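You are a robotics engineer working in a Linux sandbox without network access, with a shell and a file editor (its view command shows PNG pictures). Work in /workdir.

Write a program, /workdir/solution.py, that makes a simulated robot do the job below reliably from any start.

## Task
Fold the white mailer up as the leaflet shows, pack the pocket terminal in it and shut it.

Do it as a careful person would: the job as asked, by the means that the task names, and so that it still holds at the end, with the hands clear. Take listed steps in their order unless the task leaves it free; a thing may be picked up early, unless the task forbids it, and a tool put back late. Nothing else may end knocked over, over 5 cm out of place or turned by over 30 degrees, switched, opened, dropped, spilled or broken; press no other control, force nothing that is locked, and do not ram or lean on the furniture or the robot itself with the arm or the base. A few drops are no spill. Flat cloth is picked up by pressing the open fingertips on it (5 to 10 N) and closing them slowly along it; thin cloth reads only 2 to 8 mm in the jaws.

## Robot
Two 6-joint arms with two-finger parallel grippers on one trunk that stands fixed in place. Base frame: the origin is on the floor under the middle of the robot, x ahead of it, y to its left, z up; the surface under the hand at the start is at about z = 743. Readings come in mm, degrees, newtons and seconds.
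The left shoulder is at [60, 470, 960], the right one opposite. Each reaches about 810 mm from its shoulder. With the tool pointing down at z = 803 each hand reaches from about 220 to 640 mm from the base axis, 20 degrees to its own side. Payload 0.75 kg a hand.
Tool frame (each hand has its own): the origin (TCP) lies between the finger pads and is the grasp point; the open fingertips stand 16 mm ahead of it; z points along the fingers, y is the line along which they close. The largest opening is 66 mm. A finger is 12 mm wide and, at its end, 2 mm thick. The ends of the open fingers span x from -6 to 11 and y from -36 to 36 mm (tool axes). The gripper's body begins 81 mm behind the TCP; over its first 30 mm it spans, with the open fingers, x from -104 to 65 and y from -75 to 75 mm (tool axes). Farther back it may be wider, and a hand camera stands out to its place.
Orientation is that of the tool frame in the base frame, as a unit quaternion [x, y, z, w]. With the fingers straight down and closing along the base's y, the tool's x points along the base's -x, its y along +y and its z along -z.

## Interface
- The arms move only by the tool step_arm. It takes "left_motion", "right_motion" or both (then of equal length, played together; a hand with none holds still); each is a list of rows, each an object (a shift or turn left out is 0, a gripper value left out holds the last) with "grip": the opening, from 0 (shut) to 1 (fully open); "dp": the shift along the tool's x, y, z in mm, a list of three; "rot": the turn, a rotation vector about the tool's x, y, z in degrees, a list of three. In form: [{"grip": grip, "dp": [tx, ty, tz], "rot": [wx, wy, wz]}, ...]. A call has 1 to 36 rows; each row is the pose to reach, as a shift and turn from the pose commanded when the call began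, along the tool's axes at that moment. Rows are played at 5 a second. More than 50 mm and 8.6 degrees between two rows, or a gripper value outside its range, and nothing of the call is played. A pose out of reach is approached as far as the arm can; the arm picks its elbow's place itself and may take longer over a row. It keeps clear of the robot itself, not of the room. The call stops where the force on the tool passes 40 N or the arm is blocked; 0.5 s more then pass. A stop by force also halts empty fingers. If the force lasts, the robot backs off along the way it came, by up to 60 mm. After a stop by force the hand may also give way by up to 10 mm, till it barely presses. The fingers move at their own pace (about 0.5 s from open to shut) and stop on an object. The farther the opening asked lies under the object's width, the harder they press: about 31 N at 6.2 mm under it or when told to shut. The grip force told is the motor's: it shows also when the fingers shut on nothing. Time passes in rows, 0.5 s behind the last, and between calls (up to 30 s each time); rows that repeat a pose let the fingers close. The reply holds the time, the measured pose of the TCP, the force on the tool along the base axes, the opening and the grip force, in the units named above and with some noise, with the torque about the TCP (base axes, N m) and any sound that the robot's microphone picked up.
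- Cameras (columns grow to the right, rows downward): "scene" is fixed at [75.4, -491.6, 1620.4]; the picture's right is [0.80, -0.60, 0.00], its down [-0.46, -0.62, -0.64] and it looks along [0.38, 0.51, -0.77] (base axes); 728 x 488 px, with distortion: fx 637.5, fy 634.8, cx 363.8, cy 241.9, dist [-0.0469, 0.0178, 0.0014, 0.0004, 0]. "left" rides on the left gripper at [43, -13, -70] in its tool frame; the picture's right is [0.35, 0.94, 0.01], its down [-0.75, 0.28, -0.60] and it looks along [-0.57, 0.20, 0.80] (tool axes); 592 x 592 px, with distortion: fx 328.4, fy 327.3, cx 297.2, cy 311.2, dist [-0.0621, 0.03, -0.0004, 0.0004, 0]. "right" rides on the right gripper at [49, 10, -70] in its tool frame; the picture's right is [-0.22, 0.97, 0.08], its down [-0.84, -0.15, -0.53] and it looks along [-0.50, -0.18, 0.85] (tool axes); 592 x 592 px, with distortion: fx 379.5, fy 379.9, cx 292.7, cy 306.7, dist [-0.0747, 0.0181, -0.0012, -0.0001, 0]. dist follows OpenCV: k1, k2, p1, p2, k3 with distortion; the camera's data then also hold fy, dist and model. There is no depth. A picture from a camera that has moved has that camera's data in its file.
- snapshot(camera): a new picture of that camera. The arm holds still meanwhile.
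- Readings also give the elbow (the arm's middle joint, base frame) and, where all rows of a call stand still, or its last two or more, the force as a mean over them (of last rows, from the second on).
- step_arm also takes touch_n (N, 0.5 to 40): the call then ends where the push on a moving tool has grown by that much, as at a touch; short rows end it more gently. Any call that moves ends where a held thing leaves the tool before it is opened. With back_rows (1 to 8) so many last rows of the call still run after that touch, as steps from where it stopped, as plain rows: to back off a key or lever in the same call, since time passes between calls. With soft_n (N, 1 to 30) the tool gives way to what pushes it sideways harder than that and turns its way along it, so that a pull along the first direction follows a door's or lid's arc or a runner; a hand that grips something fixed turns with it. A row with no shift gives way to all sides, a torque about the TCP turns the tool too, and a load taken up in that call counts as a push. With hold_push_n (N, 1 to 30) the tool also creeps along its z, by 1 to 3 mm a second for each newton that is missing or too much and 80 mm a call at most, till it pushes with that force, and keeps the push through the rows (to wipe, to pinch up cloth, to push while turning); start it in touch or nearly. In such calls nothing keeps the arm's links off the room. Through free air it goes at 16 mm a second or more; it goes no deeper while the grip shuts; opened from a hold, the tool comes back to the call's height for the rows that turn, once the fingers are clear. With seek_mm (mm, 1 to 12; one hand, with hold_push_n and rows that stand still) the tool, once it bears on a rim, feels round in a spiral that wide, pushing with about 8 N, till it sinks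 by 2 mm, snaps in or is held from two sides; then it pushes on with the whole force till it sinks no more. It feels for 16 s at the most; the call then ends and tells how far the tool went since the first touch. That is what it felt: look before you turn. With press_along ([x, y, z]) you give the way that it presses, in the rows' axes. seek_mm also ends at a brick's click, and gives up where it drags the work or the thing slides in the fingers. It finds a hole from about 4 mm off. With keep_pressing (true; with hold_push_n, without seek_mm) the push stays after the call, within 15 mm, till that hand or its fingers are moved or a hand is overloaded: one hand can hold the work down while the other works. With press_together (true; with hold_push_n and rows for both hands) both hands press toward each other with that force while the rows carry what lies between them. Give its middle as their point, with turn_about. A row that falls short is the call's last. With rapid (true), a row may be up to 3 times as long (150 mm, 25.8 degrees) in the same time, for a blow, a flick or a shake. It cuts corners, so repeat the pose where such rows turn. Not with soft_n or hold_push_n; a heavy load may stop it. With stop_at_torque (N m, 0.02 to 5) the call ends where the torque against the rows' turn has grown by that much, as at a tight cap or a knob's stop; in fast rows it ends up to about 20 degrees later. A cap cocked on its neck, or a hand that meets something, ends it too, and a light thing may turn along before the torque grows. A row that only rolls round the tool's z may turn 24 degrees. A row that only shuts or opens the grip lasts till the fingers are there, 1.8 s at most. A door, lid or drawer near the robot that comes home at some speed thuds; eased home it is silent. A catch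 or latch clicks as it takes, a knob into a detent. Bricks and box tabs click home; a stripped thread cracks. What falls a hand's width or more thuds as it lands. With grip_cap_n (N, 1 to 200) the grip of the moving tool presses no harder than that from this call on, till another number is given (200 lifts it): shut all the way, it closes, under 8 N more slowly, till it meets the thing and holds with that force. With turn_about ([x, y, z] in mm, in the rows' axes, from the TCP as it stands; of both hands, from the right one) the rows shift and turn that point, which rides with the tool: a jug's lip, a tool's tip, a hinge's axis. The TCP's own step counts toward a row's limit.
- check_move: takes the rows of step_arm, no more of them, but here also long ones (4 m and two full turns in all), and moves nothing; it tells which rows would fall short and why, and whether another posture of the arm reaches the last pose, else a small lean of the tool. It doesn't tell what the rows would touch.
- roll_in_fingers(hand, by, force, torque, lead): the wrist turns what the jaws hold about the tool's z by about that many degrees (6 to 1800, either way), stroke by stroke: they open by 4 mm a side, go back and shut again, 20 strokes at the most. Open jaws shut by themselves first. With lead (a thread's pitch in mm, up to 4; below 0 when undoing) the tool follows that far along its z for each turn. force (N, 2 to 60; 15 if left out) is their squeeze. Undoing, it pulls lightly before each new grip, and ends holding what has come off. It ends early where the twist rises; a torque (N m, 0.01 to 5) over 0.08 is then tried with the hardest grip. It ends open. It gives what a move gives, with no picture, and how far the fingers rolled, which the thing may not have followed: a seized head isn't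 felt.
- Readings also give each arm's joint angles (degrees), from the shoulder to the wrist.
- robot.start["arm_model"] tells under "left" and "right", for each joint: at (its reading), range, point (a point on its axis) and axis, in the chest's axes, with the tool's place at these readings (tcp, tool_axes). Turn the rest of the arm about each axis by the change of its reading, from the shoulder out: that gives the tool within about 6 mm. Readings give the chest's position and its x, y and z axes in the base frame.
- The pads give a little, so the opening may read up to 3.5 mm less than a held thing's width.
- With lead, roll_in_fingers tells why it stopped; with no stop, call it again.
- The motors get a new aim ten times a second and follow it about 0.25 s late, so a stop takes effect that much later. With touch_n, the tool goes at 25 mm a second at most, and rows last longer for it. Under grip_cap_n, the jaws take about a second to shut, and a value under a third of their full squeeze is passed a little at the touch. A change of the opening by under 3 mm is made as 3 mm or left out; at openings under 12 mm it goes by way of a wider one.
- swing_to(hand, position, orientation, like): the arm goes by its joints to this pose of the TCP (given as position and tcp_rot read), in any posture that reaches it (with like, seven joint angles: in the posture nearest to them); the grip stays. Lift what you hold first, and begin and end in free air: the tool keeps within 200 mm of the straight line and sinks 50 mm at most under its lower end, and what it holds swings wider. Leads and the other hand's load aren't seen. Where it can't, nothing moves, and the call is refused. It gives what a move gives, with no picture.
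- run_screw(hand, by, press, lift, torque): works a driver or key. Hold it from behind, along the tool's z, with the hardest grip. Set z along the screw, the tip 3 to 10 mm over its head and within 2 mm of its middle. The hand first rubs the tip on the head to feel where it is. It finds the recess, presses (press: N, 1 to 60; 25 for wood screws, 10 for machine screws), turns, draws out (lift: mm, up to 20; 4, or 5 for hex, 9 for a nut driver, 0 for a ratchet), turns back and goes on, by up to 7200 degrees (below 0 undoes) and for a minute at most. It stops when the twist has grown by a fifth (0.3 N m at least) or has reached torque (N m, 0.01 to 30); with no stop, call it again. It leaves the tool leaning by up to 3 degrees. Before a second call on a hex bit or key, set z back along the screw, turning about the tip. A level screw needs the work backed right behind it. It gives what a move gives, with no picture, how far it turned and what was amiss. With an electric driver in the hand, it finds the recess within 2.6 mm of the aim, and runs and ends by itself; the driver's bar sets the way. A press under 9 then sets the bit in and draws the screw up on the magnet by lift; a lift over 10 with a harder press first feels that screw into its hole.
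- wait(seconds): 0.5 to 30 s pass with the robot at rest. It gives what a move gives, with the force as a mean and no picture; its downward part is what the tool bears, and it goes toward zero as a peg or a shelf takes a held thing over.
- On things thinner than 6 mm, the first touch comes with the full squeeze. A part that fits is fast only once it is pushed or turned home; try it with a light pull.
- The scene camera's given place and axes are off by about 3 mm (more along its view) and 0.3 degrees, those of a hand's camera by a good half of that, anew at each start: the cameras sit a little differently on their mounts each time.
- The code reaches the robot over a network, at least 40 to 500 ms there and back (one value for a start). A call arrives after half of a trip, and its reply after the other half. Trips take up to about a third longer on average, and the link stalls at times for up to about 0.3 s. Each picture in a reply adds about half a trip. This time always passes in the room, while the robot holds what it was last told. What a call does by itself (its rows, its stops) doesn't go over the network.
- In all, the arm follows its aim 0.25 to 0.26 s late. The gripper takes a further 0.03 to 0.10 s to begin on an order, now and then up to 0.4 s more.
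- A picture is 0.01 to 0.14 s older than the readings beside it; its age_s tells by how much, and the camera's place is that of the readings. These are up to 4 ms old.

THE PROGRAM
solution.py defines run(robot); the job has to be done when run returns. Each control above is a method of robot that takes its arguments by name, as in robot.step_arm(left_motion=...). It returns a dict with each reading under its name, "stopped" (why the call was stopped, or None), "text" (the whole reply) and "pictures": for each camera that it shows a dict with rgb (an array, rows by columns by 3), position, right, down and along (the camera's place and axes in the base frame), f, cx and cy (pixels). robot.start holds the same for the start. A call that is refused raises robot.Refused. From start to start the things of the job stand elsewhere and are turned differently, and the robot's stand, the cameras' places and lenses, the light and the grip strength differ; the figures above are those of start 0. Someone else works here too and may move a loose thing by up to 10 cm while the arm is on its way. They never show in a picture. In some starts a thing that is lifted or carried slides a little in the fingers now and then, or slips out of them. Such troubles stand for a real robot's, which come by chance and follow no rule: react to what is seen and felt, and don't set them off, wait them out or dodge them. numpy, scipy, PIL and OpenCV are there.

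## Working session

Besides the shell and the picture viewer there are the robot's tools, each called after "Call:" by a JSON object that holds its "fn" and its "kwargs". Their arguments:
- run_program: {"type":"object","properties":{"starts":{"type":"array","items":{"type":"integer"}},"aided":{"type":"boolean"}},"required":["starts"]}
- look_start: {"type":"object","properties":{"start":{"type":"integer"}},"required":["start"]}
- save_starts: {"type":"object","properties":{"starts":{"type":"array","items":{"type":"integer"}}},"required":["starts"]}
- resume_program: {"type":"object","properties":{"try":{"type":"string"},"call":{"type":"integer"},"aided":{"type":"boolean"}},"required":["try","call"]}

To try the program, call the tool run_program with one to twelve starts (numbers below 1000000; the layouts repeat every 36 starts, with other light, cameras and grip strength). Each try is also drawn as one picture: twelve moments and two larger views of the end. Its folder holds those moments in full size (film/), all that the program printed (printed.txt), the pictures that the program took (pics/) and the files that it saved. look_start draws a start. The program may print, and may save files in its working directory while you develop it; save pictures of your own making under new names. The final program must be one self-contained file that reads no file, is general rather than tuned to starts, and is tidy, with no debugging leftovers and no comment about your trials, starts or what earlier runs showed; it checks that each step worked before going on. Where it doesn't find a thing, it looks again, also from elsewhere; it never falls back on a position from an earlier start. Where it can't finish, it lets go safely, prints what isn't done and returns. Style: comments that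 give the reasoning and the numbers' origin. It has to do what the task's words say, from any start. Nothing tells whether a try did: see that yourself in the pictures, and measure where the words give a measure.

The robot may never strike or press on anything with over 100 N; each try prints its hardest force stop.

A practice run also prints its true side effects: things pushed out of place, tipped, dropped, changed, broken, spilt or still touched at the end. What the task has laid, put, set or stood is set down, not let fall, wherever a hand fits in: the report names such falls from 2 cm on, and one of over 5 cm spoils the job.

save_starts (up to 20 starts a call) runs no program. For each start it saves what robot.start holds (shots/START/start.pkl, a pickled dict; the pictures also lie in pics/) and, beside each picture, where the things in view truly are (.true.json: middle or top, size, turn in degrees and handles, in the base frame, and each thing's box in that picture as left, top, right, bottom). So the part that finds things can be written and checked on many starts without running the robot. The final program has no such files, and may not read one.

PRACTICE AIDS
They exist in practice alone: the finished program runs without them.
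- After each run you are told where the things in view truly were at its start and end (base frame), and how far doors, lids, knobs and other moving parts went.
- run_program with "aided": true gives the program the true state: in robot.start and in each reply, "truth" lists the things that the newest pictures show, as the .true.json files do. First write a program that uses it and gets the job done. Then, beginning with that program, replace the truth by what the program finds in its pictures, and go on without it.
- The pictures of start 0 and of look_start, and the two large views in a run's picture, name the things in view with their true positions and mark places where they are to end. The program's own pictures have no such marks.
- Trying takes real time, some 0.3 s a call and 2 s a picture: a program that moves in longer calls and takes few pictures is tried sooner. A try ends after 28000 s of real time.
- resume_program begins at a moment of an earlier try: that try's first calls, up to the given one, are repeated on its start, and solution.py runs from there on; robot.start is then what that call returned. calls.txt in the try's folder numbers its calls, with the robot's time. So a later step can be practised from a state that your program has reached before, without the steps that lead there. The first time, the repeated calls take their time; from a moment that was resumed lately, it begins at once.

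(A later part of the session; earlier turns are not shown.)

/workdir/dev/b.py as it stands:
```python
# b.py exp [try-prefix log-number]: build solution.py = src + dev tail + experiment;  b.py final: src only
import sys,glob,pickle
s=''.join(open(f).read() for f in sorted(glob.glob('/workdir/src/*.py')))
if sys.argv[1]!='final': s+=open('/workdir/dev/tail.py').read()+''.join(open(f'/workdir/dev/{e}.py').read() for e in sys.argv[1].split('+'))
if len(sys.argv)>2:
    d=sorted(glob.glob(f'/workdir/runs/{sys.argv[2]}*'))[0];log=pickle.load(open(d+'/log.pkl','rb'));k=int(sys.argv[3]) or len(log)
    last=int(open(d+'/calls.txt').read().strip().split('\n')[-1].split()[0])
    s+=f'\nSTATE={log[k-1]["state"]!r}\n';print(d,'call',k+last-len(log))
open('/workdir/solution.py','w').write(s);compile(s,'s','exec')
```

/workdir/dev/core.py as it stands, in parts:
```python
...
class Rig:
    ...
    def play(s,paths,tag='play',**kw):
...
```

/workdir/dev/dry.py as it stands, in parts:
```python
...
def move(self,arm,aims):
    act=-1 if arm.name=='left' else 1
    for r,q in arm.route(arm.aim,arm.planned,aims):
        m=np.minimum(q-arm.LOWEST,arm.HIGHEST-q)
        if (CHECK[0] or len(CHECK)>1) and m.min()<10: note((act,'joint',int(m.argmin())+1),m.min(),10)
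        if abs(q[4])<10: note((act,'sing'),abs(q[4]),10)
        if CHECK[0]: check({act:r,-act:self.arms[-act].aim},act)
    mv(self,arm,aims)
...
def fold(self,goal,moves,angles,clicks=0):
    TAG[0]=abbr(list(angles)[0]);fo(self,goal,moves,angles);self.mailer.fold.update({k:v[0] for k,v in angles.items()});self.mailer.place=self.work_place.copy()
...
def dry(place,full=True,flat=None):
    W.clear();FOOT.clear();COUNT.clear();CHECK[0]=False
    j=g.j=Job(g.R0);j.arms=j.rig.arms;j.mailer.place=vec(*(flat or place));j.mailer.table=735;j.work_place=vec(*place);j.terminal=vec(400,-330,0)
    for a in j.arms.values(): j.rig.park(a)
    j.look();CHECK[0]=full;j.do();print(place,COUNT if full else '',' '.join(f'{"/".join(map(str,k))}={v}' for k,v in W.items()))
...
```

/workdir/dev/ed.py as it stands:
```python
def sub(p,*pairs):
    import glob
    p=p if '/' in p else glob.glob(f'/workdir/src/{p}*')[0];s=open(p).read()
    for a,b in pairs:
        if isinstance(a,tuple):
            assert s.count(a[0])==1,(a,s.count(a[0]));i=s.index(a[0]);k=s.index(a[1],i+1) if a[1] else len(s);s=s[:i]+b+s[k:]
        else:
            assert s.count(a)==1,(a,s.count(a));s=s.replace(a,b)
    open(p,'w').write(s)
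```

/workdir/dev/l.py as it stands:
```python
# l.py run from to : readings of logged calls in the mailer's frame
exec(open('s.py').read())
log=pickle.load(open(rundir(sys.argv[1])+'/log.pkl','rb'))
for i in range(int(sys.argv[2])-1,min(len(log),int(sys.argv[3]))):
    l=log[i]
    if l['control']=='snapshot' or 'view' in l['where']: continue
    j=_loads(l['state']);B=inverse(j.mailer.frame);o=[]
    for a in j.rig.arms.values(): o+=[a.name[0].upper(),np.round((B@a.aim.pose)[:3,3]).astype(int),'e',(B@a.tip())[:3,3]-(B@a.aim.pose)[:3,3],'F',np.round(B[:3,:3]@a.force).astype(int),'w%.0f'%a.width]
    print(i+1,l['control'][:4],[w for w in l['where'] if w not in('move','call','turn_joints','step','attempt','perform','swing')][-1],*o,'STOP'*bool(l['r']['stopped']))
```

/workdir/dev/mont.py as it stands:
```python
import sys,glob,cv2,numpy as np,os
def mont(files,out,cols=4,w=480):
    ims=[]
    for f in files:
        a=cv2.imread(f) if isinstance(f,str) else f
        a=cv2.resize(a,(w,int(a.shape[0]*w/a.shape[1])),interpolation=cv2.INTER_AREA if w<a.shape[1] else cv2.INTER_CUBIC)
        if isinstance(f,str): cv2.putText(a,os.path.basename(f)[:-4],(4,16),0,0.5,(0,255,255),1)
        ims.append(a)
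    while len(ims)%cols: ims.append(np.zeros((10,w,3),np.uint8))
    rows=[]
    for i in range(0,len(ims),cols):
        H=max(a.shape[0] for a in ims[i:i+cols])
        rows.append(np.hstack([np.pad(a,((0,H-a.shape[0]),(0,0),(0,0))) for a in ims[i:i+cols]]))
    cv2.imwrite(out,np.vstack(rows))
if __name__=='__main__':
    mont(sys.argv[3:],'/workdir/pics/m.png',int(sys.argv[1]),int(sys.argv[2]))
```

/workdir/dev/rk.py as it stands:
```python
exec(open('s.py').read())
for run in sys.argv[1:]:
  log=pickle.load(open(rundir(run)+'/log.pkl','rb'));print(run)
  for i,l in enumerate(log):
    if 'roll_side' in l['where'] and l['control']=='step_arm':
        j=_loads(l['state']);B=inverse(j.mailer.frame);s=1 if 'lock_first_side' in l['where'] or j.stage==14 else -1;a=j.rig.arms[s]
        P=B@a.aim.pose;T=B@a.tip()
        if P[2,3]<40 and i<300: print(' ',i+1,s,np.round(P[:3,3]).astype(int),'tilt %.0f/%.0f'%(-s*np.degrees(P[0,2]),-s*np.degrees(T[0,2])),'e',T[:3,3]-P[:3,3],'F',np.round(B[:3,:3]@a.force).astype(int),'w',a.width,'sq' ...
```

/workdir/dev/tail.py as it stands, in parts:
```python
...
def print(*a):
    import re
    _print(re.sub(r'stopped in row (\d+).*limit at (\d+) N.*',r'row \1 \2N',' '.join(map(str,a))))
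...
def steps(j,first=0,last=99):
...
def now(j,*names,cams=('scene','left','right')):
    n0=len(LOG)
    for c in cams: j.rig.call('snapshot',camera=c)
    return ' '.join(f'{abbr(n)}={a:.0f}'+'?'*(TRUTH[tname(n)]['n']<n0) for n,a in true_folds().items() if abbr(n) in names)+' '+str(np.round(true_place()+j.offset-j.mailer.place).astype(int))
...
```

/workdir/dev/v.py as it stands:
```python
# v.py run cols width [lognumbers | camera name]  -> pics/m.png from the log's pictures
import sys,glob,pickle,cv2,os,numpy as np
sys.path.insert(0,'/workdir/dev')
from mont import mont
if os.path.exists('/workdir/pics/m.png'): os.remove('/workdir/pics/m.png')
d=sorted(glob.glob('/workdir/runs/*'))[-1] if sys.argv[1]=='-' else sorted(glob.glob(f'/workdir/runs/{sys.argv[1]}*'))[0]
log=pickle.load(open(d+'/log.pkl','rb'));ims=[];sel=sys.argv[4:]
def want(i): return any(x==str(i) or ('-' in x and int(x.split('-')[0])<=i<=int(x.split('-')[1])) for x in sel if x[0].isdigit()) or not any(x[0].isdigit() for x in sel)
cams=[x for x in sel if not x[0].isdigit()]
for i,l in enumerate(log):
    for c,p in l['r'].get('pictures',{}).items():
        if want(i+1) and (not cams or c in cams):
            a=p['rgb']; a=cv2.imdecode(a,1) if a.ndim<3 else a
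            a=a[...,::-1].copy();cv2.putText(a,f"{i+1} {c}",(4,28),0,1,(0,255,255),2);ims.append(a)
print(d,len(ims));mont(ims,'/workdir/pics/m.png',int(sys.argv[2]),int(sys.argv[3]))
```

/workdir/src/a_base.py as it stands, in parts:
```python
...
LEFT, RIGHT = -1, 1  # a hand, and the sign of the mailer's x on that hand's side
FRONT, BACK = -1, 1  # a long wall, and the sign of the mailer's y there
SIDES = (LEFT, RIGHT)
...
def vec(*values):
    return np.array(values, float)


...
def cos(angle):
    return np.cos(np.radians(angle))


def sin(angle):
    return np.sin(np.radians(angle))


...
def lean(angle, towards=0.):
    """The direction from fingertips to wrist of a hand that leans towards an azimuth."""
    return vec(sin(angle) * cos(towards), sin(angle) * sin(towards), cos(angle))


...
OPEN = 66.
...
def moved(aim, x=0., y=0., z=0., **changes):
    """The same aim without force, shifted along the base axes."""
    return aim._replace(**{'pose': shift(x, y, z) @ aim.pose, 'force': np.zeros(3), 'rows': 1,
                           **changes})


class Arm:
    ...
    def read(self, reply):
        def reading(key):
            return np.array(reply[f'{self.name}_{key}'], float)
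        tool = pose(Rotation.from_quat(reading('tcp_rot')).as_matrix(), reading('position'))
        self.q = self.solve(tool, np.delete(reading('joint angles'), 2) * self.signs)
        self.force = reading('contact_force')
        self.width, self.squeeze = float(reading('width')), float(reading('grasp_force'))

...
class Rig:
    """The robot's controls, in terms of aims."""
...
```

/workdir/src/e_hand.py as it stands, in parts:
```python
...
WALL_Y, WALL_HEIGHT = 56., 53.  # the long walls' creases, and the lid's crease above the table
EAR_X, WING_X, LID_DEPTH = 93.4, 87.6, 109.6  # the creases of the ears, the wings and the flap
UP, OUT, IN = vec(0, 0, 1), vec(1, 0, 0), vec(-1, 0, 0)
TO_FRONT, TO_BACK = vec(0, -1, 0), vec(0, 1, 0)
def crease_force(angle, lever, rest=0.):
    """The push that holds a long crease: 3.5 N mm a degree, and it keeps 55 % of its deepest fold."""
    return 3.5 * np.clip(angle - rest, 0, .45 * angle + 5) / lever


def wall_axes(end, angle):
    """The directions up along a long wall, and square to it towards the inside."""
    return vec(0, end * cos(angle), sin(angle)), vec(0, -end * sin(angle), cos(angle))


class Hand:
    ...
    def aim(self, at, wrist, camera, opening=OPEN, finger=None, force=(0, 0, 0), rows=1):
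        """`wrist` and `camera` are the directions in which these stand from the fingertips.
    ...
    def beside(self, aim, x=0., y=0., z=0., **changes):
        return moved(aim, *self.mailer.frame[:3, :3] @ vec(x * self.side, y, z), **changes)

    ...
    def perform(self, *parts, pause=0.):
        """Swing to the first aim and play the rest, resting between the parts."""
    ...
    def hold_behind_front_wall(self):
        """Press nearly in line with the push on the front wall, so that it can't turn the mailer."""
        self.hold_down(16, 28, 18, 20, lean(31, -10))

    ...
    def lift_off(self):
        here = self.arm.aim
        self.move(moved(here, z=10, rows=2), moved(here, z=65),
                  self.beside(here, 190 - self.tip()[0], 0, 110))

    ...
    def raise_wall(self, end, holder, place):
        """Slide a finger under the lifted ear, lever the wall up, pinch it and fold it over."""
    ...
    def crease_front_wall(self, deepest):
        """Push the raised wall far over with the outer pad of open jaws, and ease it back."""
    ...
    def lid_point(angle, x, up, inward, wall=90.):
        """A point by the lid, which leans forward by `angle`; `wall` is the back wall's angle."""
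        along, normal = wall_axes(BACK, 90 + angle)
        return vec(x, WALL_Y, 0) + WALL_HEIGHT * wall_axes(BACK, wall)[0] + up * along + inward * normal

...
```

```bash
cd /workdir/dev; cat dry.py; cat g.py | head -80; cat s.py
```

```text
# dry run of all folding steps at a work place: reach, clearance to table/platform/other hand/panels, footprint
import sys;sys.path.insert(0,'/workdir/dev')
import g,s as N,numpy as np,traceback
from s import *
W={};FOOT=[];CHECK=[True]
def where():
    w=[f.name for f in traceback.extract_stack() if f.filename=='<string>' and f.name not in('move','swing','turn_joints','park','perform','do','fold','attempt','step','<lambda>')];return w[-1] if w else ''
def note(k,d,lim):
    if d<lim: k=(where(),*k);W[k]=min(W.get(k,99),round(d))
def check(P,act):
    j=g.j;Wd={s:g.world(s,a._replace(opening=round(a.opening/6)*6))[0] for s,a in P.items()}
    for k,v in Wd[act].items():
        FOOT.append((where(),apply(inverse(j.mailer.frame),v)))
        if k[0] not in 'tf' or k=='fore': note((act,k,'table'),v[:,2].min()-j.mailer.table,10);note((act,k,'plat'),g.hd(v,g.bx((-200,175),(-605,605),(813,833))),14)
    for k,v in Wd[-1].items():
        for n,w in Wd[1].items(): note((k,n),g.hd(v,w),20)
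mv=Rig.move;tj=Rig.turn_joints;COUNT={};MARG={}
def move(self,arm,aims):
    act=-1 if arm.name=='left' else 1
    for r,q in arm.route(arm.aim,arm.planned,aims):
        m=np.minimum(q-arm.LOWEST,arm.HIGHEST-q)
        if (CHECK[0] or len(CHECK)>1) and m.min()<10: note((act,'joint',int(m.argmin())+1),m.min(),10)
        if abs(q[4])<10: note((act,'sing'),abs(q[4]),10)
        if CHECK[0]: check({act:r,-act:self.arms[-act].aim},act)
    mv(self,arm,aims)
def turn(self,arm,q):
    act=-1 if arm.name=='left' else 1
    if CHECK[0]:
        for r in np.linspace(arm.planned,q,8): check({act:arm.aim._replace(pose=arm.tool(r)@TIP),-act:self.arms[-act].aim},act)
    tj(self,arm,q)
def call(self,c,**a):
    COUNT[c]=COUNT.get(c,0)+1
    for arm in self.arms.values(): arm.q=arm.planned;arm.width=arm.aim.opening or 58
    return dict(stopped=None,text='')
def look(self,e=None):
    self.mailer.fold.update(e or {});return [h.view(apply(self.mailer.frame,(0,15,0))) for h in self.hands.values()]
def attempt(self,goal,step,attempts=1):
    if goal.split()[0] in('finding','putting','bringing','measuring'): return
    try: step(0)
    except Setback as e: W['FAIL',[f.name for f in traceback.extract_tb(e.__traceback__) if f.name not in('perform','swing','move')][-1],TAG[0]]=str(e).split()[-3][0];[self.rig.park(a) for a in self.rig.arms.values()]
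TAG=[''];fo=Job.fold
def fold(self,goal,moves,angles,clicks=0):
    TAG[0]=abbr(list(angles)[0]);fo(self,goal,moves,angles);self.mailer.fold.update({k:v[0] for k,v in angles.items()});self.mailer.place=self.work_place.copy()
Job.fold=fold
Rig.move=move;Rig.turn_joints=turn;Rig.call=call;Rig.picture=lambda*a:None;Job.look=look;Job.attempt=attempt;Job.find_terminal=lambda*a:None
def dry(place,full=True,flat=None):
    W.clear();FOOT.clear();COUNT.clear();CHECK[0]=False
    j=g.j=Job(g.R0);j.arms=j.rig.arms;j.mailer.place=vec(*(flat or place));j.mailer.table=735;j.work_place=vec(*place);j.terminal=vec(400,-330,0)
    for a in j.arms.values(): j.rig.park(a)
    j.look();CHECK[0]=full;j.do();print(place,COUNT if full else '',' '.join(f'{"/".join(map(str,k))}={v}' for k,v in W.items()))
if __name__=='__main__':
    dry((355,25,-90))
    for n in dict(FOOT):
        P=np.vstack([p for k,p in FOOT if k==n]);low=P[P[:,2]<38]
        print(n,'leaflet %.0f'%(P[:,1]-.73*P[:,2]).max(),'' if not len(low) else 'low |x|<%.0f y %.0f..%.0f'%(abs(low[:,0]).max(),low[:,1].min(),low[:,1].max()),end='; ')
# offline clearance checks on the real source
from s import *
from scipy.spatial import ConvexHull
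from scipy.optimize import nnls
import itertools
exec('def tname'+open('/workdir/dev/tail.py').read().split('def tname')[1].split('def true_folds')[0])
def bx(x,y,z): return np.array(list(itertools.product(x,y,z)),float)
_H={}
def hand_parts(side,op):
    if (side,op) in _H: return _H[side,op]
    w=op/2;P={}
    for s in(1,-1):
        P['t%+d'%s]=np.vstack([bx((-2,8),(w,w+2.5),(16,)),bx((-7,11.6),(w,w+9),(4,))])*[1,s,1]
        P['f%+d'%s]=np.vstack([bx((-7,11.6),(w,w+9),(4,)),bx((-21,22),(w,w+28),(-30,)),bx((-28,28),(w+2,w+31),(-42,-52))])*[1,s,1]
        P['c%+d'%s]=bx((-21,21),(w+5,w+30),(-52,-72))*[1,s,1]
    P['rail']=bx((-21,21),(-79,79),(-71,-98));P['cam']=bx((20,65),(-30,5),(-68,-95))*[1,-side,1]
    P['motor']=bx((-38,30),(-35,35),(-86,-140));P['d405']=bx((-112,-35),(-23,23),(-95,-140));P['wrist']=bx((-32,32),(-36,36),(-140,-225))
    _H[side,op]={k:(v-TIP[:3,3],np.unique(np.round(ConvexHull(v-TIP[:3,3]).equations,5),axis=0)) for k,v in P.items()};return _H[side,op]
class R0:
    start=start(0)
j=Job(R0);j.arms=j.rig.arms;j.mailer.place=vec(360,25,-90);A=lambda s,at,w,c,*a,**k:j.hands[s].aim(at,w,vec(*c),*a,**k)
AB={abbr(n):n for n in NAMES[1:]}
_F,_FP=sample_faces(8);PTS=np.r_[_F,EDGE];PP=np.r_[_FP,EDGE_PANEL]
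def hd(A,B):
    if np.linalg.norm(np.maximum(0,np.maximum(A.min(0)-B.max(0),B.min(0)-A.max(0))))>40: return 40.
    M=np.vstack([np.hstack([A.T,-B.T]),1e4*np.r_[np.ones(len(A)),np.zeros(len(B))],1e4*np.r_[np.zeros(len(A)),np.ones(len(B))]])
    return nnls(M,vec(0,0,0,1e4,1e4),maxiter=2000)[1]
def world(side,aim):
    W={k:apply(aim.pose,v[0]) for k,v in hand_parts(side,aim.opening).items()};a=j.arms[side];q=a.joints(aim.pose)
    W['fore']=bx((-30,30),(-45,45),(0,300))@(rot(z=q[0])@rot(y=q[1]+q[2])).T+a.chain(q)[1][2];return W,q
def gaps(side,aim,fold={},plat=True):
    m=j.mailer;fr=m.panel_frames({AB.get(k,k):v for k,v in fold.items()});P=apply(inverse(aim.pose)@m.frame,folded(fr,PTS,PP));G={}
    for k,(v,E) in hand_parts(side,aim.opening).items():
        d=(P@E[:,:3].T+E[:,3]).max(1);o=np.full(len(NAMES),99.);np.minimum.at(o,PP,d)
        for i,n in enumerate(NAMES): G[k,'B' if i==0 else abbr(n)]=o[i]
        G[k,'table']=apply(aim.pose,v)[:,2].min()-m.table
    if plat:
        for k,v in world(side,aim)[0].items(): G[k,'plat']=hd(v,bx((-200,175),(-605,605),(813,833)))
    return G
def ck(l=None,r=None,tag='',lim=10,**fold):
    o=[str(tag)]
    for s,a in((-1,l),(1,r)):
        if a: q=j.arms[s].joints(a.pose);o+=['LR'[s>0]+str(np.round(q).astype(int))+'!'*(not j.arms[s].allows(q))]+[f'{k}/{n}={d:.0f}' for (k,n),d in gaps(s,a,fold).items() if d<(lim if k[0] not in'tf' else 2)]
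    if l and r:
        for k,v in world(-1,l)[0].items():
            for n,w in world(1,r)[0].items():
                d=hd(v,w)
                if d<25: o.append(f'l.{k}/r.{n}={d:.0f}')
    print(*o)
def render(l=None,r=None,views=((0,90),(90,0),(0,0),(-40,30)),sc=.8,W=400,**fold):
    m=j.mailer;fr=m.panel_frames({AB.get(k,k):v for k,v in fold.items()});ims=[]
    S=[((255,255,255),[apply(fr[i],[(x,y,z) for z in(0,1.6) for x,y in p.outline]) for i,p in enumerate(PANELS.values())])]
    for s,a,c in((-1,l,(255,140,80)),(1,r,(80,140,255))):
        if a: S.append((c,[apply(inverse(m.frame),v) for v in world(s,a)[0].values()]))
    for az,el in views:
        R=(rot(z=az)@rot(-el)).T;im=np.full((W,W,3),60,np.uint8);Z=np.full((W,W),1e9);uu,vv=np.meshgrid((np.arange(W)-W/2)/sc,(W/2-np.arange(W))/sc)
        for col,P in S:
            for v in P:
                Y=(v-[0,30,80])@R.T;H=ConvexHull(Y)
                for s,e in zip(H.simplices,H.equations):
                    if e[1]<-1e-3:
                        k=np.zeros((W,W),np.uint8);cv2.fillConvexPoly(k,(Y[s][:,[0,2]]*[sc,-sc]+W/2).astype(np.int32),1);k=k>0
                        z=np.clip(-(e[0]*uu+e[2]*vv+e[3])/e[1],Y[s,1].min(),Y[s,1].max());k&=z<Z;Z[k]=z[k];im[k]=vec(*col)*(.45+.55*abs(e[:3]@vec(.3,-.8,.5)))
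        ims.append(im)
    return np.hstack(ims)
def scan(side,at,fold,op=0,lns=range(0,80,10),azs=range(-90,100,15),cas=range(-180,180,30),skip=(),n=6,finger=None):
    res=[]
    for ln in lns:
      for az in azs:
        for ca in cas:
          w=lean(ln,az);c=rot(*(w*ca))@lean(ln+90,az)
          h=A(side,at,w,c,op,finger);q=j.arms[side].joints(h.pose)
          if not j.arms[side].allows(q): continue
          G=gaps(side,h,fold,plat=False);G={k:v*(1 if k[0][0] in 'tf' else .4) for k,v in G.items() if not(k[0][0] in 'tf' and k[1] in skip)};k=min(G,key=G.get)
          res.append((round(G[k],1),ln,az,ca,k,np.round(q)))
    for r in sorted(res,key=lambda r:-r[0])[:n]: print('   ',*r)
def best(side,steps,op=0,lns=range(0,70,10),azs=range(-60,50,15),cas=range(-180,180,30),skip=(),n=6,finger=None,sing=18):
    res=[]
    for ln in lns:
      for az in azs:
# load the real source as a namespace + helpers for offline work
import glob,pickle,json,sys,os,time
exec(''.join(open(f).read() for f in sorted(glob.glob('/workdir/src/*.py'))))
sys.path.insert(0,'/workdir/dev')
from mont import mont
np.set_printoptions(precision=1, suppress=True, linewidth=200)
def start(s): return pickle.load(open(f'/workdir/shots/{s}/start.pkl','rb'))
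def truth(s):
    T={}
    for c in ['scene','left','right']:
        for t in json.load(open(f'/workdir/shots/{s}/pics/000_{c}.true.json'))['things']: T[t['name'].replace('white mailer ','')]=t
    return T
def show(ims,cols=3,w=480):
    if os.path.exists('/workdir/pics/m.png'): os.remove('/workdir/pics/m.png')
    mont(ims,'/workdir/pics/m.png',cols,w)
def rundir(p): return sorted(glob.glob('/workdir/runs/*'))[-1] if p=='-' else sorted(glob.glob(f'/workdir/runs/{p}*'))[0]
import io,traceback
exec(open('/workdir/dev/tail.py').read().split('OFFSET=')[0])
def load(p):
    "views of a run: list of (log number, View, truth dict, job state at that time)"
    log=pickle.load(open(rundir(p)+'/log.pkl','rb'));out=[]
    for i,l in enumerate(log):
        for c,pic in l['r'].get('pictures',{}).items():
            j=_loads(l['state']);arm={'left':j.rig.arms[-1],'right':j.rig.arms[1],'scene':getattr(j.rig,'stand',None) or Stand()}[c]
            out.append((i+1,lambda pic=pic,arm=arm:View({**pic,'rgb':cv2.imdecode(pic['rgb'],1)},arm),{t['name'].replace('white mailer ',''):t for t in l['r'].get('truth',[])},j,l['where']))
    return out
```

```bash
cd /workdir/dev; python - <<'E'
from ed import sub
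sub('b',("""        self.play['wall', BACK] = 85, 91
""",""))
sub('e',(("    def raise_wall(self, end, holder, place):","        levering = {"),'''    def raise_wall(self, end, holder, place, clearance):
        """Slide a finger under the lifted ear, lever the wall up, pinch it and fold it over.

        A fingertip that rubs forward on the table jams, so it stays `clearance` above it.
        """
        at = partial(self.at_wall, end)
'''),
(("        route = [moved(at(0, 190, 40, 0, up=24), z=80)","                 *[at(angle, *grip, opening"),'''        route = [moved(at(0, 190, 40, 0, up=24), z=80), moved(at(0, 158, 40, 0, up=24), z=15),
                 moved(at(0, 155, 40, 0, up=24), z=clearance + 1, rows=3),
                 moved(at(0, 138, 40, 0, up=26), z=clearance + 1, rows=2),
                 moved(at(0, 122, 40, 0, up=29), z=clearance + 3, rows=2, force=2 * UP),
                 at(11, 106, 40, 0, up=32), at(12, 92, 38, 0, up=35), *[at(*row) for row in levering],
'''),
("((15, 85, 34, 4),","((18, 85, 33, 5),"),("((15, 85, 38, 3),","((18, 85, 37, 4),"),
(("    def crease_front_wall","    def crease_back_wall"),'''    def crease_front_wall(self, deepest):
        """Push the raised wall far over with the outer pad of open jaws, and ease it back.

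        The ear that was lifted is bent back first, or it would prop the wall up on the side flap.
        """
        rest = np.clip(self.mailer.fold['wall', FRONT], 45, 85)

        def at(angle, gap=0., rows=2, x=40, up=38):
            along, inward = wall_axes(FRONT, angle)
            return self.aim(vec(x, -WALL_Y, 1) + up * along - (2 + gap) * inward, lean(35), IN, 26,
                            TO_FRONT, crease_force(angle, up, rest) * inward * (gap == 0), rows)

        def astride(angle, gap=0.):  # the pad rises with the wall's edge
            return moved(at(90, 52 * cos(angle) + gap), z=52 * (sin(angle) - 1), rows=2)

        at_ear = partial(at, rest, x=132, up=25)
        clear = moved(at(90, 14), z=35)
        self.perform([self.beside(at_ear(-30), 40, 0, 90), at_ear(-30), at_ear(12, 4),
                      moved(at_ear(0), z=50), moved(astride(rest, 7), z=40), astride(rest, 7),
                      astride(rest), astride(rest / 2 + 45), *map(at, np.linspace(90, deepest, 7))],
                     [*map(at, (135, 120, 105)), at(90, 2), at(90, 14, 4), clear,
                      self.beside(clear, 130, 0, 70, opening=OPEN)], pause=2)

'''),
(("    def fold_wing","    def crease_lid"),'''    def at_flap(self, radius, opening, rows=1):
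        lid, flap = self.mailer.fold['lid'], self.mailer.fold['flap']
        along, normal = wall_axes(BACK, 90 + lid + flap)
        return self.aim(self.lid_point(lid, 25, LID_DEPTH, 0) + radius * along,
                        cos(45) * along + sin(45) * OUT, OUT, opening, rows=rows)

    def grip_flap(self):
        """Hold the lid by its folded flap, which leaves both wings free."""
        at = self.at_flap
        self.perform([self.beside(at(90, OPEN), 150), at(75, OPEN), at(22, OPEN, 3), at(22, 30),
                      at(22, 0, 3)])

    def release_flap(self):
        at = self.at_flap
        self.move(at(22, 50, 3), at(75, 50, 2), self.beside(at(90, OPEN), 150))

    def fold_wing(self, deepest):
        """Sweep a wing round its crease; at the end the rear finger backs the lid up."""
        at = partial(self.at_lid, self.mailer.fold['lid'], 66)

        def sweep(a):
            return at(WING_X + 33 * cos(a), 60, 33 * sin(a), 44 if a < 100 else 33 * sin(a) + 4, 2)

        self.perform([at(200, 110, -16, 44), at(WING_X + 33, 60, -16, 44, 2),
                      *map(sweep, np.linspace(0, deepest, 11)), *map(sweep, (135, 120)),
                      at(68, 60, 42, 48, 2), at(72, 60, 56, OPEN, 2), at(125, 80, 56, OPEN, 3),
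                      at(220, 140, 56, OPEN)])

'''))
sub('f',("""    def raise_wall(self, end, _):""","""    def raise_wall(self, end, attempt):"""),
("holder, self.work_place)","holder, self.work_place, 3 + attempt)"),
(("        self.hands[RIGHT].hold_behind_front_wall()","    def crease_back_wall"),'''        self.hands[LEFT].hold_behind_front_wall()
        self.hands[RIGHT].crease_front_wall(152 + 4 * attempt)
        self.hands[LEFT].lift_off()

'''),
(("    def fold_wings","    def shut"),'''    def fold_wing(self, side, attempt):
        self.hands[-side].grip_flap()
        self.hands[side].fold_wing(155 + 5 * attempt)
        self.hands[-side].release_flap()

'''),
("""        self.fold('folding the wings in', self.fold_wings, {('wing', side): (90, 76) for side in SIDES})
""","""        for side in SIDES:
            self.fold('folding the wings in', partial(self.fold_wing, side), {('wing', side): (90, 83)})
"""),
("while its wings and flap are folded","while its flap is folded"))
E
cat > d2.py <<'E'
exec(open('dry.py').read().split('if __name__')[0])
dry((362,55,-88))
for p in ((387,55,-88),(350,45,-84),(350,65,-92),(350,65,-84),(398,45,-92),(398,65,-84)): dry(p,False)
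E
python d2.py
```

```text
(362, 55, -88) {'swing_to': 82, 'step_arm': 117, 'wait': 6} where/-1/cam/table=10 where/d405/cam=20 where/-1/rail/plat=14
(387, 55, -88)  
(350, 45, -84)  FAIL/fold_front_ear/LFE=l
(350, 65, -92)  
(350, 65, -84)  FAIL/fold_front_ear/LFE=l
(398, 45, -92)  FAIL/crease_back_wall/BW=l FAIL/back_up/L=l
(398, 65, -84)  
```

```bash
cd /workdir/dev
cat > x.py <<'E'
def main(j):
    c=Rig.call
    def call(self,control,**a):
        r=c(self,control,**a);w=LOG[-1]['where']
        if control=='step_arm' and 'roll_side' in w and j.stage==14 and self.arms[1].aim.opening==0: print(len(LOG),'  ',now(j,'ROW','RWT','RIW','FW','BW','RFE','RBE'),'w',self.arms[1].width)
        return r
    Rig.call=call
    steps(j)
E
python b.py x
```

```text
(no output)
```

Call:
{"fn": "run_program", "kwargs": {"starts": [2,4], "aided": true}}

```text
start 2: the program ran to its end; ended at 344 s after 173 calls; force stops 0; side effects: none; picture: runs/066_start2/film.png
truly, at the start (base frame, mm): white mailer middle [354.0, 124.0, 741.0], turned -56.0 degrees; pocket terminal middle [385.0, -125.0, 754.0], turned -30.0 degrees; white mailer inside top [357.0, 126.0, 742.0], turned -56.0 degrees; white mailer right front ear middle [354.0, -18.0, 741.0], turned to -0.0 degrees (shut 90.0, open 0.0); white mailer left back ear middle [354.0, 267.0, 741.0], turned to 0.0 degrees (shut 90.0, open 0.0); white mailer front wall middle [287.0, 78.0, 741.0], turned to 0.0 degrees (shut 90.0, open 0.0); white mailer left lid wing middle [430.0, 306.0, 741.0], turned to 0.0 degrees (shut 90.0, open 0.0); white mailer back wall middle [422.0, 171.0, 741.0], turned to -0.0 degrees (shut 90.0, open 0.0); white mailer left outer wall middle [285.0, 225.0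, 741.0], turned to -0.0 degrees (shut 90.0, open 0.0); white mailer right outer wall middle [423.0, 24.0, 741.0], turned to -0.0 degrees (shut 90.0, open 0.0); white mailer left wall top middle [269.0, 248.0, 741.0], turned to -0.0 degrees (shut 90.0, open 0.0); white mailer right wall top middle [439.0, 0.0, 741.0], turned to -0.0 degrees (shut 90.0, open 0.0); white mailer lid middle [488.0, 216.0, 741.0], turned to 0.0 degrees (shut 90.0, open 0.0); white mailer left inner wall middle [253.0, 271.0, 741.0], turned to -0.0 degrees (shut 90.0, open 0.0); white mailer right inner wall middle [455.0, -23.0, 741.0], turned to -0.0 degrees (shut 90.0, open 0.0); white mailer left front ear middle [221.0, 176.0, 741.0], turned to 0.0 degrees (shut 90.0, open 0.0)
truly, at the end (base frame, mm): white mailer middle [385.0, 52.0, 741.0], turned -113.0 degrees; pocket terminal middle [529.0, -239.0, 753.0], turned 0.0 degrees; white mailer inside top [388.0, 51.0, 742.0], turned -113.0 degrees; white mailer left back ear middle [499.0, 115.0, 763.0], turned to 67.6 degrees (shut 90.0, open 0.0); white mailer left wall top middle [444.0, 190.0, 741.0], turned to 0.0 degrees (shut 90.0, open 0.0); white mailer left inner wall middle [455.0, 216.0, 741.0], turned to 0.0 degrees (shut 90.0, open 0.0); white mailer left outer wall middle [433.0, 164.0, 741.0], turned to 0.0 degrees (shut 90.0, open 0.0); white mailer left lid wing middle [579.0, 85.0, 741.0], turned to 0.0 degrees (shut 90.0, open 0.0); white mailer right inner wall middle [314.0, -111.0, 741.0], turned to 0.0 degrees (shut 90.0, open 0.0); white mailer right wall top middle [325.0, -85.0, 741.0], turned to -0.0 degrees (shut 90.0, open 0.0); white mailer right outer wall middle [336.0, -59.0, 741.0], turned to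 0.0 degrees (shut 90.0, open 0.0); white mailer right back ear middle [412.0, -88.0, 741.0], turned to 0.0 degrees (shut 90.0, open 0.0); white mailer right front ear middle [264.0, -24.0, 741.0], turned to 0.0 degrees (shut 90.0, open 0.0); white mailer back wall middle [460.0, 20.0, 741.0], turned to 0.0 degrees (shut 90.0, open 0.0); white mailer left front ear middle [358.0, 193.0, 741.0], turned to 0.1 degrees (shut 90.0, open 0.0); white mailer lid middle [534.0, -12.0, 741.0], turned to -0.0 degrees (shut 90.0, open 0.0)
truly, parts that move: white mailer right front ear turns from 90 (shut) to 0 (open) degrees: -0 at the start, -0 to -0 on the way, 0 at the end; white mailer left back ear turns from 90 (shut) to 0 (open) degrees: 0 at the start, 0 to 116.1 on the way, 67.6 at the end; white mailer front wall turns from 90 (shut) to 0 (open) degrees: 0 at the start, 0 to 0 on the way, 0 at the end; white mailer left lid wing turns from 90 (shut) to 0 (open) degrees: 0 at the start, 0 to 0 on the way, 0 at the end; white mailer back wall turns from 90 (shut) to 0 (open) degrees: -0 at the start, -0 to -0 on the way, 0 at the end; white mailer left outer wall turns from 90 (shut) to 0 (open) degrees: -0 at the start, -0 to -0 on the way, 0 at the end; white mailer right outer wall turns from 90 (shut) to 0 (open) degrees: -0 at the start, -0 to -0 on the way, 0 at the end; white mailer left wall top turns from 90 (shut) to 0 (open) degrees: -0 at the start, -0 to -0 on the way, 0 at the end
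27 cal [358.6 122.6 -56. ] [ 4.6 -1.4] -1.4 7
putting the terminal aside: stopped in row 8 (right hand): the held thing left the tool; the commanded pose is now the measured one
59 T [359 123 -56] q88   
68 T [355  52 -78] q84   
77 T [339  61 -87] q84   
105 cal [339.6  60.4 -87.1] [ 4.6 -2.6] -1.1 20
122 T [ 379   57 -107] q82 LBE=39(50)  
127 T [ 379   58 -107] q88 LBE=51  
144 T [ 389   49 -114] q89 LBE=57  
149 T [ 388   49 -114] q88   
raising the long walls: a place is out of the left arm's reach
164 T [ 389   50 -114] q90 LBE=65  
raising the long walls: a place is out of the left arm's reach
173 UNFINISHED raising the long walls
cpu 49

start 4: the program ran to its end; ended at 932 s after 475 calls; force stops 1, the hardest at 40 N; side effects: none; picture: runs/066_start4/film.png
truly, at the start (base frame, mm): white mailer middle [351.0, 109.0, 735.0], turned -82.0 degrees; pocket terminal middle [511.0, -162.0, 748.0], turned -94.0 degrees; white mailer inside top [355.0, 110.0, 736.0], turned -82.0 degrees; aerial frame middle [365.0, -620.0, 739.0], turned -94.0 degrees; stripe reader middle [400.0, -545.0, 738.0], turned -62.0 degrees; round speaker middle [465.0, -556.0, 738.0], turned -50.0 degrees; lower shell middle [528.0, -740.0, 746.0], turned -94.0 degrees; white mailer left back ear middle [413.0, 238.0, 735.0], turned to 0.0 degrees (shut 90.0, open 0.0); white mailer left outer wall middle [333.0, 230.0, 735.0], turned to 0.0 degrees (shut 90.0, open 0.0); white mailer left wall top middle [329.0, 258.0, 735.0], turned to 0.0 degrees (shut 90.0, open 0.0); white mailer left inner wall middle [325.0, 286.0, 735.0], turned to 0.0 degrees (shut 90.0, open 0.0); white mailer left lid wing middle [499.0, 239.0, 735.0], turned to 0.0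 degrees (shut 90.0, open 0.0); tested board middle [585.0, -616.0, 754.0], turned -67.0 degrees; white mailer back wall middle [432.0, 121.0, 735.0], turned to -0.0 degrees (shut 90.0, open 0.0); white mailer left front ear middle [254.0, 214.0, 735.0], turned to -0.0 degrees (shut 90.0, open 0.0); board rest middle [585.0, -616.0, 741.0], turned -67.0 degrees
truly, at the end (base frame, mm): white mailer middle [268.0, 19.0, 735.0], turned -64.0 degrees; pocket terminal middle [255.0, 5.0, 749.0], turned -147.0 degrees; white mailer inside top [272.0, 20.0, 736.0], turned -64.0 degrees; white mailer left lid wing middle [253.0, 112.0, 841.0], turned to 82.6 degrees (shut 90.0, open 0.0); white mailer right lid wing middle [333.0, -50.0, 841.0], turned to 81.6 degrees (shut 90.0, open 0.0); white mailer right wall top middle [310.0, -65.0, 787.0], turned to 96.6 degrees (shut 90.0, open 0.0); white mailer tuck flap middle [285.0, 27.0, 907.0], turned to 51.5 degrees (shut 90.0, open 0.0); white mailer left wall top middle [227.0, 103.0, 787.0], turned to 96.3 degrees (shut 90.0, open 0.0); white mailer lid middle [310.0, 39.0, 841.0], turned to 7.0 degrees (shut 90.0, open 0.0); white mailer right front ear middle [282.0, -79.0, 760.0], turned to 89.5 degrees (shut 90.0, open 0.0); white mailer right outer wall middle [311.0, -67.0, 761.0], turned to 89.5 degrees (shut 90.0, open 0.0); white mailer left back ear middle [254.0, 116.0, 759.0], turned to 89.7 degrees (shut 90.0, open 0.0); white mailer right inner wall middle [309.0, -63.0, 761.0], turned to 82.6 degrees (shut 90.0, open 0.0); white mailer left outer wall middle [226.0, 105.0, 761.0], turned to 89.6 degrees (shut 90.0, open 0.0); white mailer left inner wall middle [228.0, 101.0, 761.0], turned to 84.0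 degrees (shut 90.0, open 0.0); white mailer back wall middle [318.0, 43.0, 761.0], turned to 91.4 degrees (shut 90.0, open 0.0)
truly, parts that move: white mailer left back ear turns from 90 (shut) to 0 (open) degrees: 0 at the start, -4 to 171 on the way, 89.7 at the end; white mailer left outer wall turns from 90 (shut) to 0 (open) degrees: 0 at the start, -0.4 to 90.5 on the way, 89.6 at the end; white mailer left wall top turns from 90 (shut) to 0 (open) degrees: 0 at the start, -0.4 to 102.4 on the way, 96.3 at the end; white mailer left inner wall turns from 90 (shut) to 0 (open) degrees: 0 at the start, 0 to 105.5 on the way, 84 at the end; white mailer left lid wing turns from 90 (shut) to 0 (open) degrees: 0 at the start, -1.4 to 82.6 on the way, 82.6 at the end; white mailer back wall turns from 90 (shut) to 0 (open) degrees: -0 at the start, -0 to 141.1 on the way, 91.4 at the end; white mailer left front ear turns from 90 (shut) to 0 (open) degrees: -0 at the start, -60.5 to 169.5 on the way, 89.5 at the end; white mailer right inner wall turns from 90 (shut) to 0 (open) degrees: 0 at the start, 0 to 107.7 on the way, 82.6 at the end
27 cal [351.2 106.4 -81.8] [ 0.2 -2.6] -2.6 7
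45 T [352 106 -82] q86   
54 T [299  51 -82] q82   
82 cal [301.   52.1 -81.6] [ 2.  -2.9] -4.2 20
99 T [366  51 -87] q83 BW=48 LBE=17  
115 T [368  50 -87] q79 FW=56 RFE=13  
129 T [368  50 -87] q79 FW=40 RFE=5  
132 T [368  50 -87] q79   
standing the front wall upright: row 29 40N
152 T [396  55 -82] q79 FW=60  
160 T [373  55 -87] q79 L=-6  
174 T [372  55 -88] q80 FW=104(87) LFE=1(-28) RFE=-2(-28)  
187 T [364  57 -85] q73 BW=81 LBE=5 RFE=-2(-28)  
203 T [364  56 -85] q72 BW=72 LFE=-2(-28) LBE=96 RFE=-3(-28)  
217 T [364  56 -85] q77 LFE=-1(-28) RFE=-3(-28) RBE=92  
231 T [366  55 -88] q83 FW=87 LFE=92 RFE=-26  
244 T [370  56 -88] q84 RFE=97  
260 T [365  55 -88] q84 LOW=43  
275 T [370  55 -88] q82 ROW=43  
282    FW=88 BW=42? ROW=90 RWT=73 RIW=107 RFE=90 RBE=90 [-2  1  0] w 5.7
286    FW=88 BW=42? ROW=90 RWT=70 RIW=108 RFE=90 RBE=90 [-2  1  0] w 8.9
  !! 290 ['heard: click, click']
290    FW=88 BW=87 ROW=90 RWT=88 RIW=92 RFE=90 RBE=90 [-2  1  0] w 10.8
301 T [370  57 -88] q78 BW=89 L=1 LBE=101 ROW=88 RWT=51(88) RIW=92 RFE=97(90)  
  !! 309 ['heard: click, click']
316 T [367  51 -88] q81 LOW=89 LWT=51(88) LIW=90 LBE=101(90) RWT=90 RFE=90  
327 T [370  51 -89] q81 L=-26 LWT=90 LBE=90  
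packing the terminal: the terminal is not in the jaws
348 T [370  51 -89] q79   
packing the terminal: the terminal is not in sight
362 T [370  51 -89] q79   
381 T [369  51 -89] q75   
395 T [370  52 -89] q84 L=-3 TF=53  
406 T [370  52 -89] q84 LLW=81  
409 T [370  51 -89] q84   
420 T [371  51 -89] q82   
431 T [371  51 -88] q84 RLW=78  
434 T [371  51 -89] q84   
445 T [371  50 -88] q80 RLW=83  
452 T [290  29 -67] q82 L=6  
457 T [289  29 -67] q83 TF=48  
460 T [289  29 -67] q84   
467 T [271  16 -64] q82 TF=45(52) LWT=90(96) RWT=90(97) RIW=90(83)  
472 T [271  16 -64] q77 LWT=90(96) RWT=90(97) RIW=90(83)  
lowering the lid: a place is out of the left arm's reach
475 T [270  15 -64] q81 LWT=90(96) RWT=90(97) RIW=90(83)  
lowering the lid: a place is out of the left arm's reach
475 UNFINISHED lowering the lid
cpu 112
```

```bash
cd /workdir/dev; python l.py 066_start2 106 117; python l.py 066_start4 83 94;python l.py 066_start4 116 124; python l.py 066_start4 333 345; python v.py 066_start4 4 450 333-379
```

```text
106 swin hold_down L [-336  136  318] e [ 0.2 -0.2 -2.2] F [1 2 1] w66 R [486  84 307] e [-317.3  -86.3 -193. ] F [ 2 -1  0] w66 
107 step hold_down L [-336  136  318] e [ 0.1 -0.1 -2.2] F [1 3 0] w66 R [30  0  4] e [-0.4 -4.1 -1.4] F [ 3 -1 13] w29 
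108 step hold_down L [-336  136  318] e [ 0.1 -0.1 -2.2] F [0 2 1] w66 R [30  0  4] e [-0.5 -4.1 -1.5] F [ 1 -1 23] w30 
109 swin lift_ear L [-336  136  318] e [ 178.1  -61.  -195.2] F [-2 -1  0] w66 R [30  0  4] e [-0.4 -4.1 -1.5] F [ 0  0 22] w30 
110 step lift_ear L [-157   76  113] e [-2.6 -0.6 -1.8] F [ 2  1 -1] w66 R [30  0  4] e [-0.3 -4.2 -1.6] F [ 1 -1 19] w30 
111 swin raise_wall L [-157   76  113] e [-11.7   2.3  -9.3] F [1 0 0] w66 R [30  0  4] e [-0.3 -4.2 -1.6] F [ 0 -1 19] w30 
112 step raise_wall L [-80  75  34] e [-1.6 -3.4 -4.5] F [-1 -3  2] w0 R [30  0  4] e [-0.2 -4.2 -1.6] F [ 0  0 19] w30 
113 step lift_off L [-80  75  34] e [-1.8 -3.2 -4.7] F [-1 -2  2] w0 R [190   0 114] e [ 1.6  0.4 -1.4] F [-2  2 -1] w30 
114 step raise_wall L [-80  71  36] e [-2.3 -1.4 -5.6] F [-1 -3  1] w0 R [190   0 114] e [ 2.4 -0.6 -1.2] F [-2  2  0] w30 
115 step carry_mailer L [-72  95  36] e [-0.9  0.3  0.4] F [-1 -2  1] w0 R [190   0 114] e [ 2.4 -0.6 -1.2] F [-2  1 -1] w30 
116 step raise_wall L [-210   71  116] e [-1.1 -0.6 -1.7] F [ 0  2 -2] w66 R [184 -19 114] e [ 2.4 -0.5 -1.2] F [-2  2 -1] w30 
83 swin hold_down L [-319  222  334] e [-3.   1.1 -1.4] F [ 0  0 -1] w66 R [475  92 316] e [-305.3  -93.1 -202.8] F [ 1 -2 -1] w66 
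84 step hold_down L [-319  222  334] e [-3.   1.1 -1.4] F [ 0  0 -1] w66 R [30  0  4] e [-1.8 -4.7  1.1] F [ 5 -4 16] w29 
85 step hold_down L [-319  222  334] e [-3.   1.1 -1.4] F [ 1 -1 -2] w66 R [30  0  4] e [-1.8 -4.6  1.1] F [ 3 -3 21] w29 
86 swin lift_ear L [-319  222  334] e [ 160.1 -147.6 -213. ] F [0 2 0] w66 R [30  0  4] e [-1.8 -4.6  1. ] F [ 3 -4 21] w29 
87 step lift_ear L [-157   76  113] e [2.6 0.4 0.6] F [2 2 0] w66 R [30  0  4] e [-1.4 -4.4  1. ] F [ 4 -3 20] w29 
88 swin raise_wall L [-157   76  113] e [-12.8   2.4 -10. ] F [1 1 1] w66 R [30  0  4] e [-1.4 -4.3  0.9] F [ 4 -3 20] w29 
89 step raise_wall L [-80  75  34] e [-2.5 -2.5 -0.5] F [-5 -4  8] w1 R [30  0  4] e [-1.7 -4.4  0.9] F [ 2 -1 18] w30 
90 step lift_off L [-80  75  34] e [-2.3 -2.3 -0.5] F [-5 -3  9] w1 R [192   0 114] e [2.3 2.3 0.4] F [-2  2  0] w30 
91 step raise_wall L [-80  71  36] e [ 0.4 -1.5  0.2] F [ 0 -1  6] w1 R [192   0 114] e [2.4 1.7 0.5] F [-2  3  0] w30 
92 step carry_mailer L [-66 141  36] e [-0.1 -0.8 -0.2] F [-1 -3  2] w1 R [192   0 114] e [2.4 1.7 0.5] F [-2  2 -1] w30 
93 step raise_wall L [-210   71  116] e [-0.7  1.1 -0.1] F [ 1  2 -2] w66 R [191 -40 115] e [2.2 1.9 0.5] F [-3  2  0] w30 
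116 swin hold_down L [-154   16  167] e [-17.1  11.5 -55. ] F [0 0 1] w66 R [154  10 167] e [ 1.2 -0.5 -2. ] F [ 3 -2 -1] w66 
117 step hold_down L [-16  28   4] e [ 2.7 -1.6  2.9] F [-7 -5 20] w20 R [154  10 167] e [ 1.1 -0.6 -2. ] F [ 1 -2 -1] w66 
118 step hold_down L [-16  28   4] e [ 2.7 -1.6  2.9] F [-8 -6 20] w20 R [154  10 167] e [ 1.1 -0.6 -2. ] F [ 2 -3  0] w66 
119 swin crease_front_wall L [-16  28   4] e [ 2.8 -1.6  2.9] F [-7 -5 18] w20 R [154  10 167] e [ 19.  -44.3 -41.1] F [-2  2 -1] w66 
120 step crease_front_wall L [-16  28   4] e [ 2.9 -1.7  2.8] F [-6 -6 20] w20 R [ 40 -10  21] e [ 8.8  4.2 -7.4] F [ 2 -2  1] w26 
121 wait crease_front_wall L [-16  28   4] e [ 2.9 -1.7  2.8] F [-7 -5 19] w20 R [ 40 -10  21] e [ 8.7  3.7 -8.4] F [ 2 -3  2] w26 
122 step crease_front_wall L [-16  28   4] e [ 3.  -1.7  2.8] F [-8 -6 20] w20 R [170 -59 144] e [ 3.6  0.6 -1. ] F [-2  2  0] w66 
123 step lift_off L [-193   28  114] e [-0.6 -0.7  0.7] F [0 2 0] w20 R [170 -59 144] e [ 4.4 -0.8 -0.7] F [-2  2  0] w66 
333 swin carry_terminal L [-350  107  330] e [-1.4 -0.6 -0.4] F [ 1  0 -1] w66 R [155 -50 280] e [ 124.9  263.5 -138.2] F [ 1 -5  0] w66 
334 step carry_terminal L [-350  107  330] e [-1.4 -0.6 -0.4] F [ 0  0 -1] w66 R [271 213 102] e [-1.3  0.1  1.6] F [0 1 0] w66 
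336 step carry_terminal L [-350  107  330] e [-1.4 -0.6 -0.3] F [ 0  0 -2] w66 R [264 204  73] e [-2.8  0.3  1. ] F [0 1 1] w66 
338 step carry_terminal L [-350  107  330] e [-1.4 -0.6 -0.3] F [ 1  0 -2] w66 R [252 204  14] e [-1.9  1.4  1.3] F [ 1 -4  1] w0 
339 step withdraw L [-350  107  330] e [-1.4 -0.6 -0.3] F [ 0  0 -1] w66 R [252 204  14] e [-1.8  1.4  1.3] F [ 2 -3  1] w24 
340 step withdraw L [-350  107  330] e [-1.4 -0.6 -0.3] F [ 1  0 -1] w66 R [264 204  88] e [-0.8 -0.1 -5.2] F [ 0  0 -2] w24 
341 step withdraw L [-350  107  330] e [-1.4 -0.6 -0.3] F [ 0  0 -2] w66 R [314 204 138] e [ 2.1  0.5 -4.8] F [-2  5  1] w24 
342 step withdraw L [-350  107  330] e [-1.4 -0.6 -0.3] F [ 0 -1 -2] w66 R [384 204 178] e [ 1.8  0.5 -4.4] F [-1  4  0] w24 
/workdir/runs/066_start4 17
```

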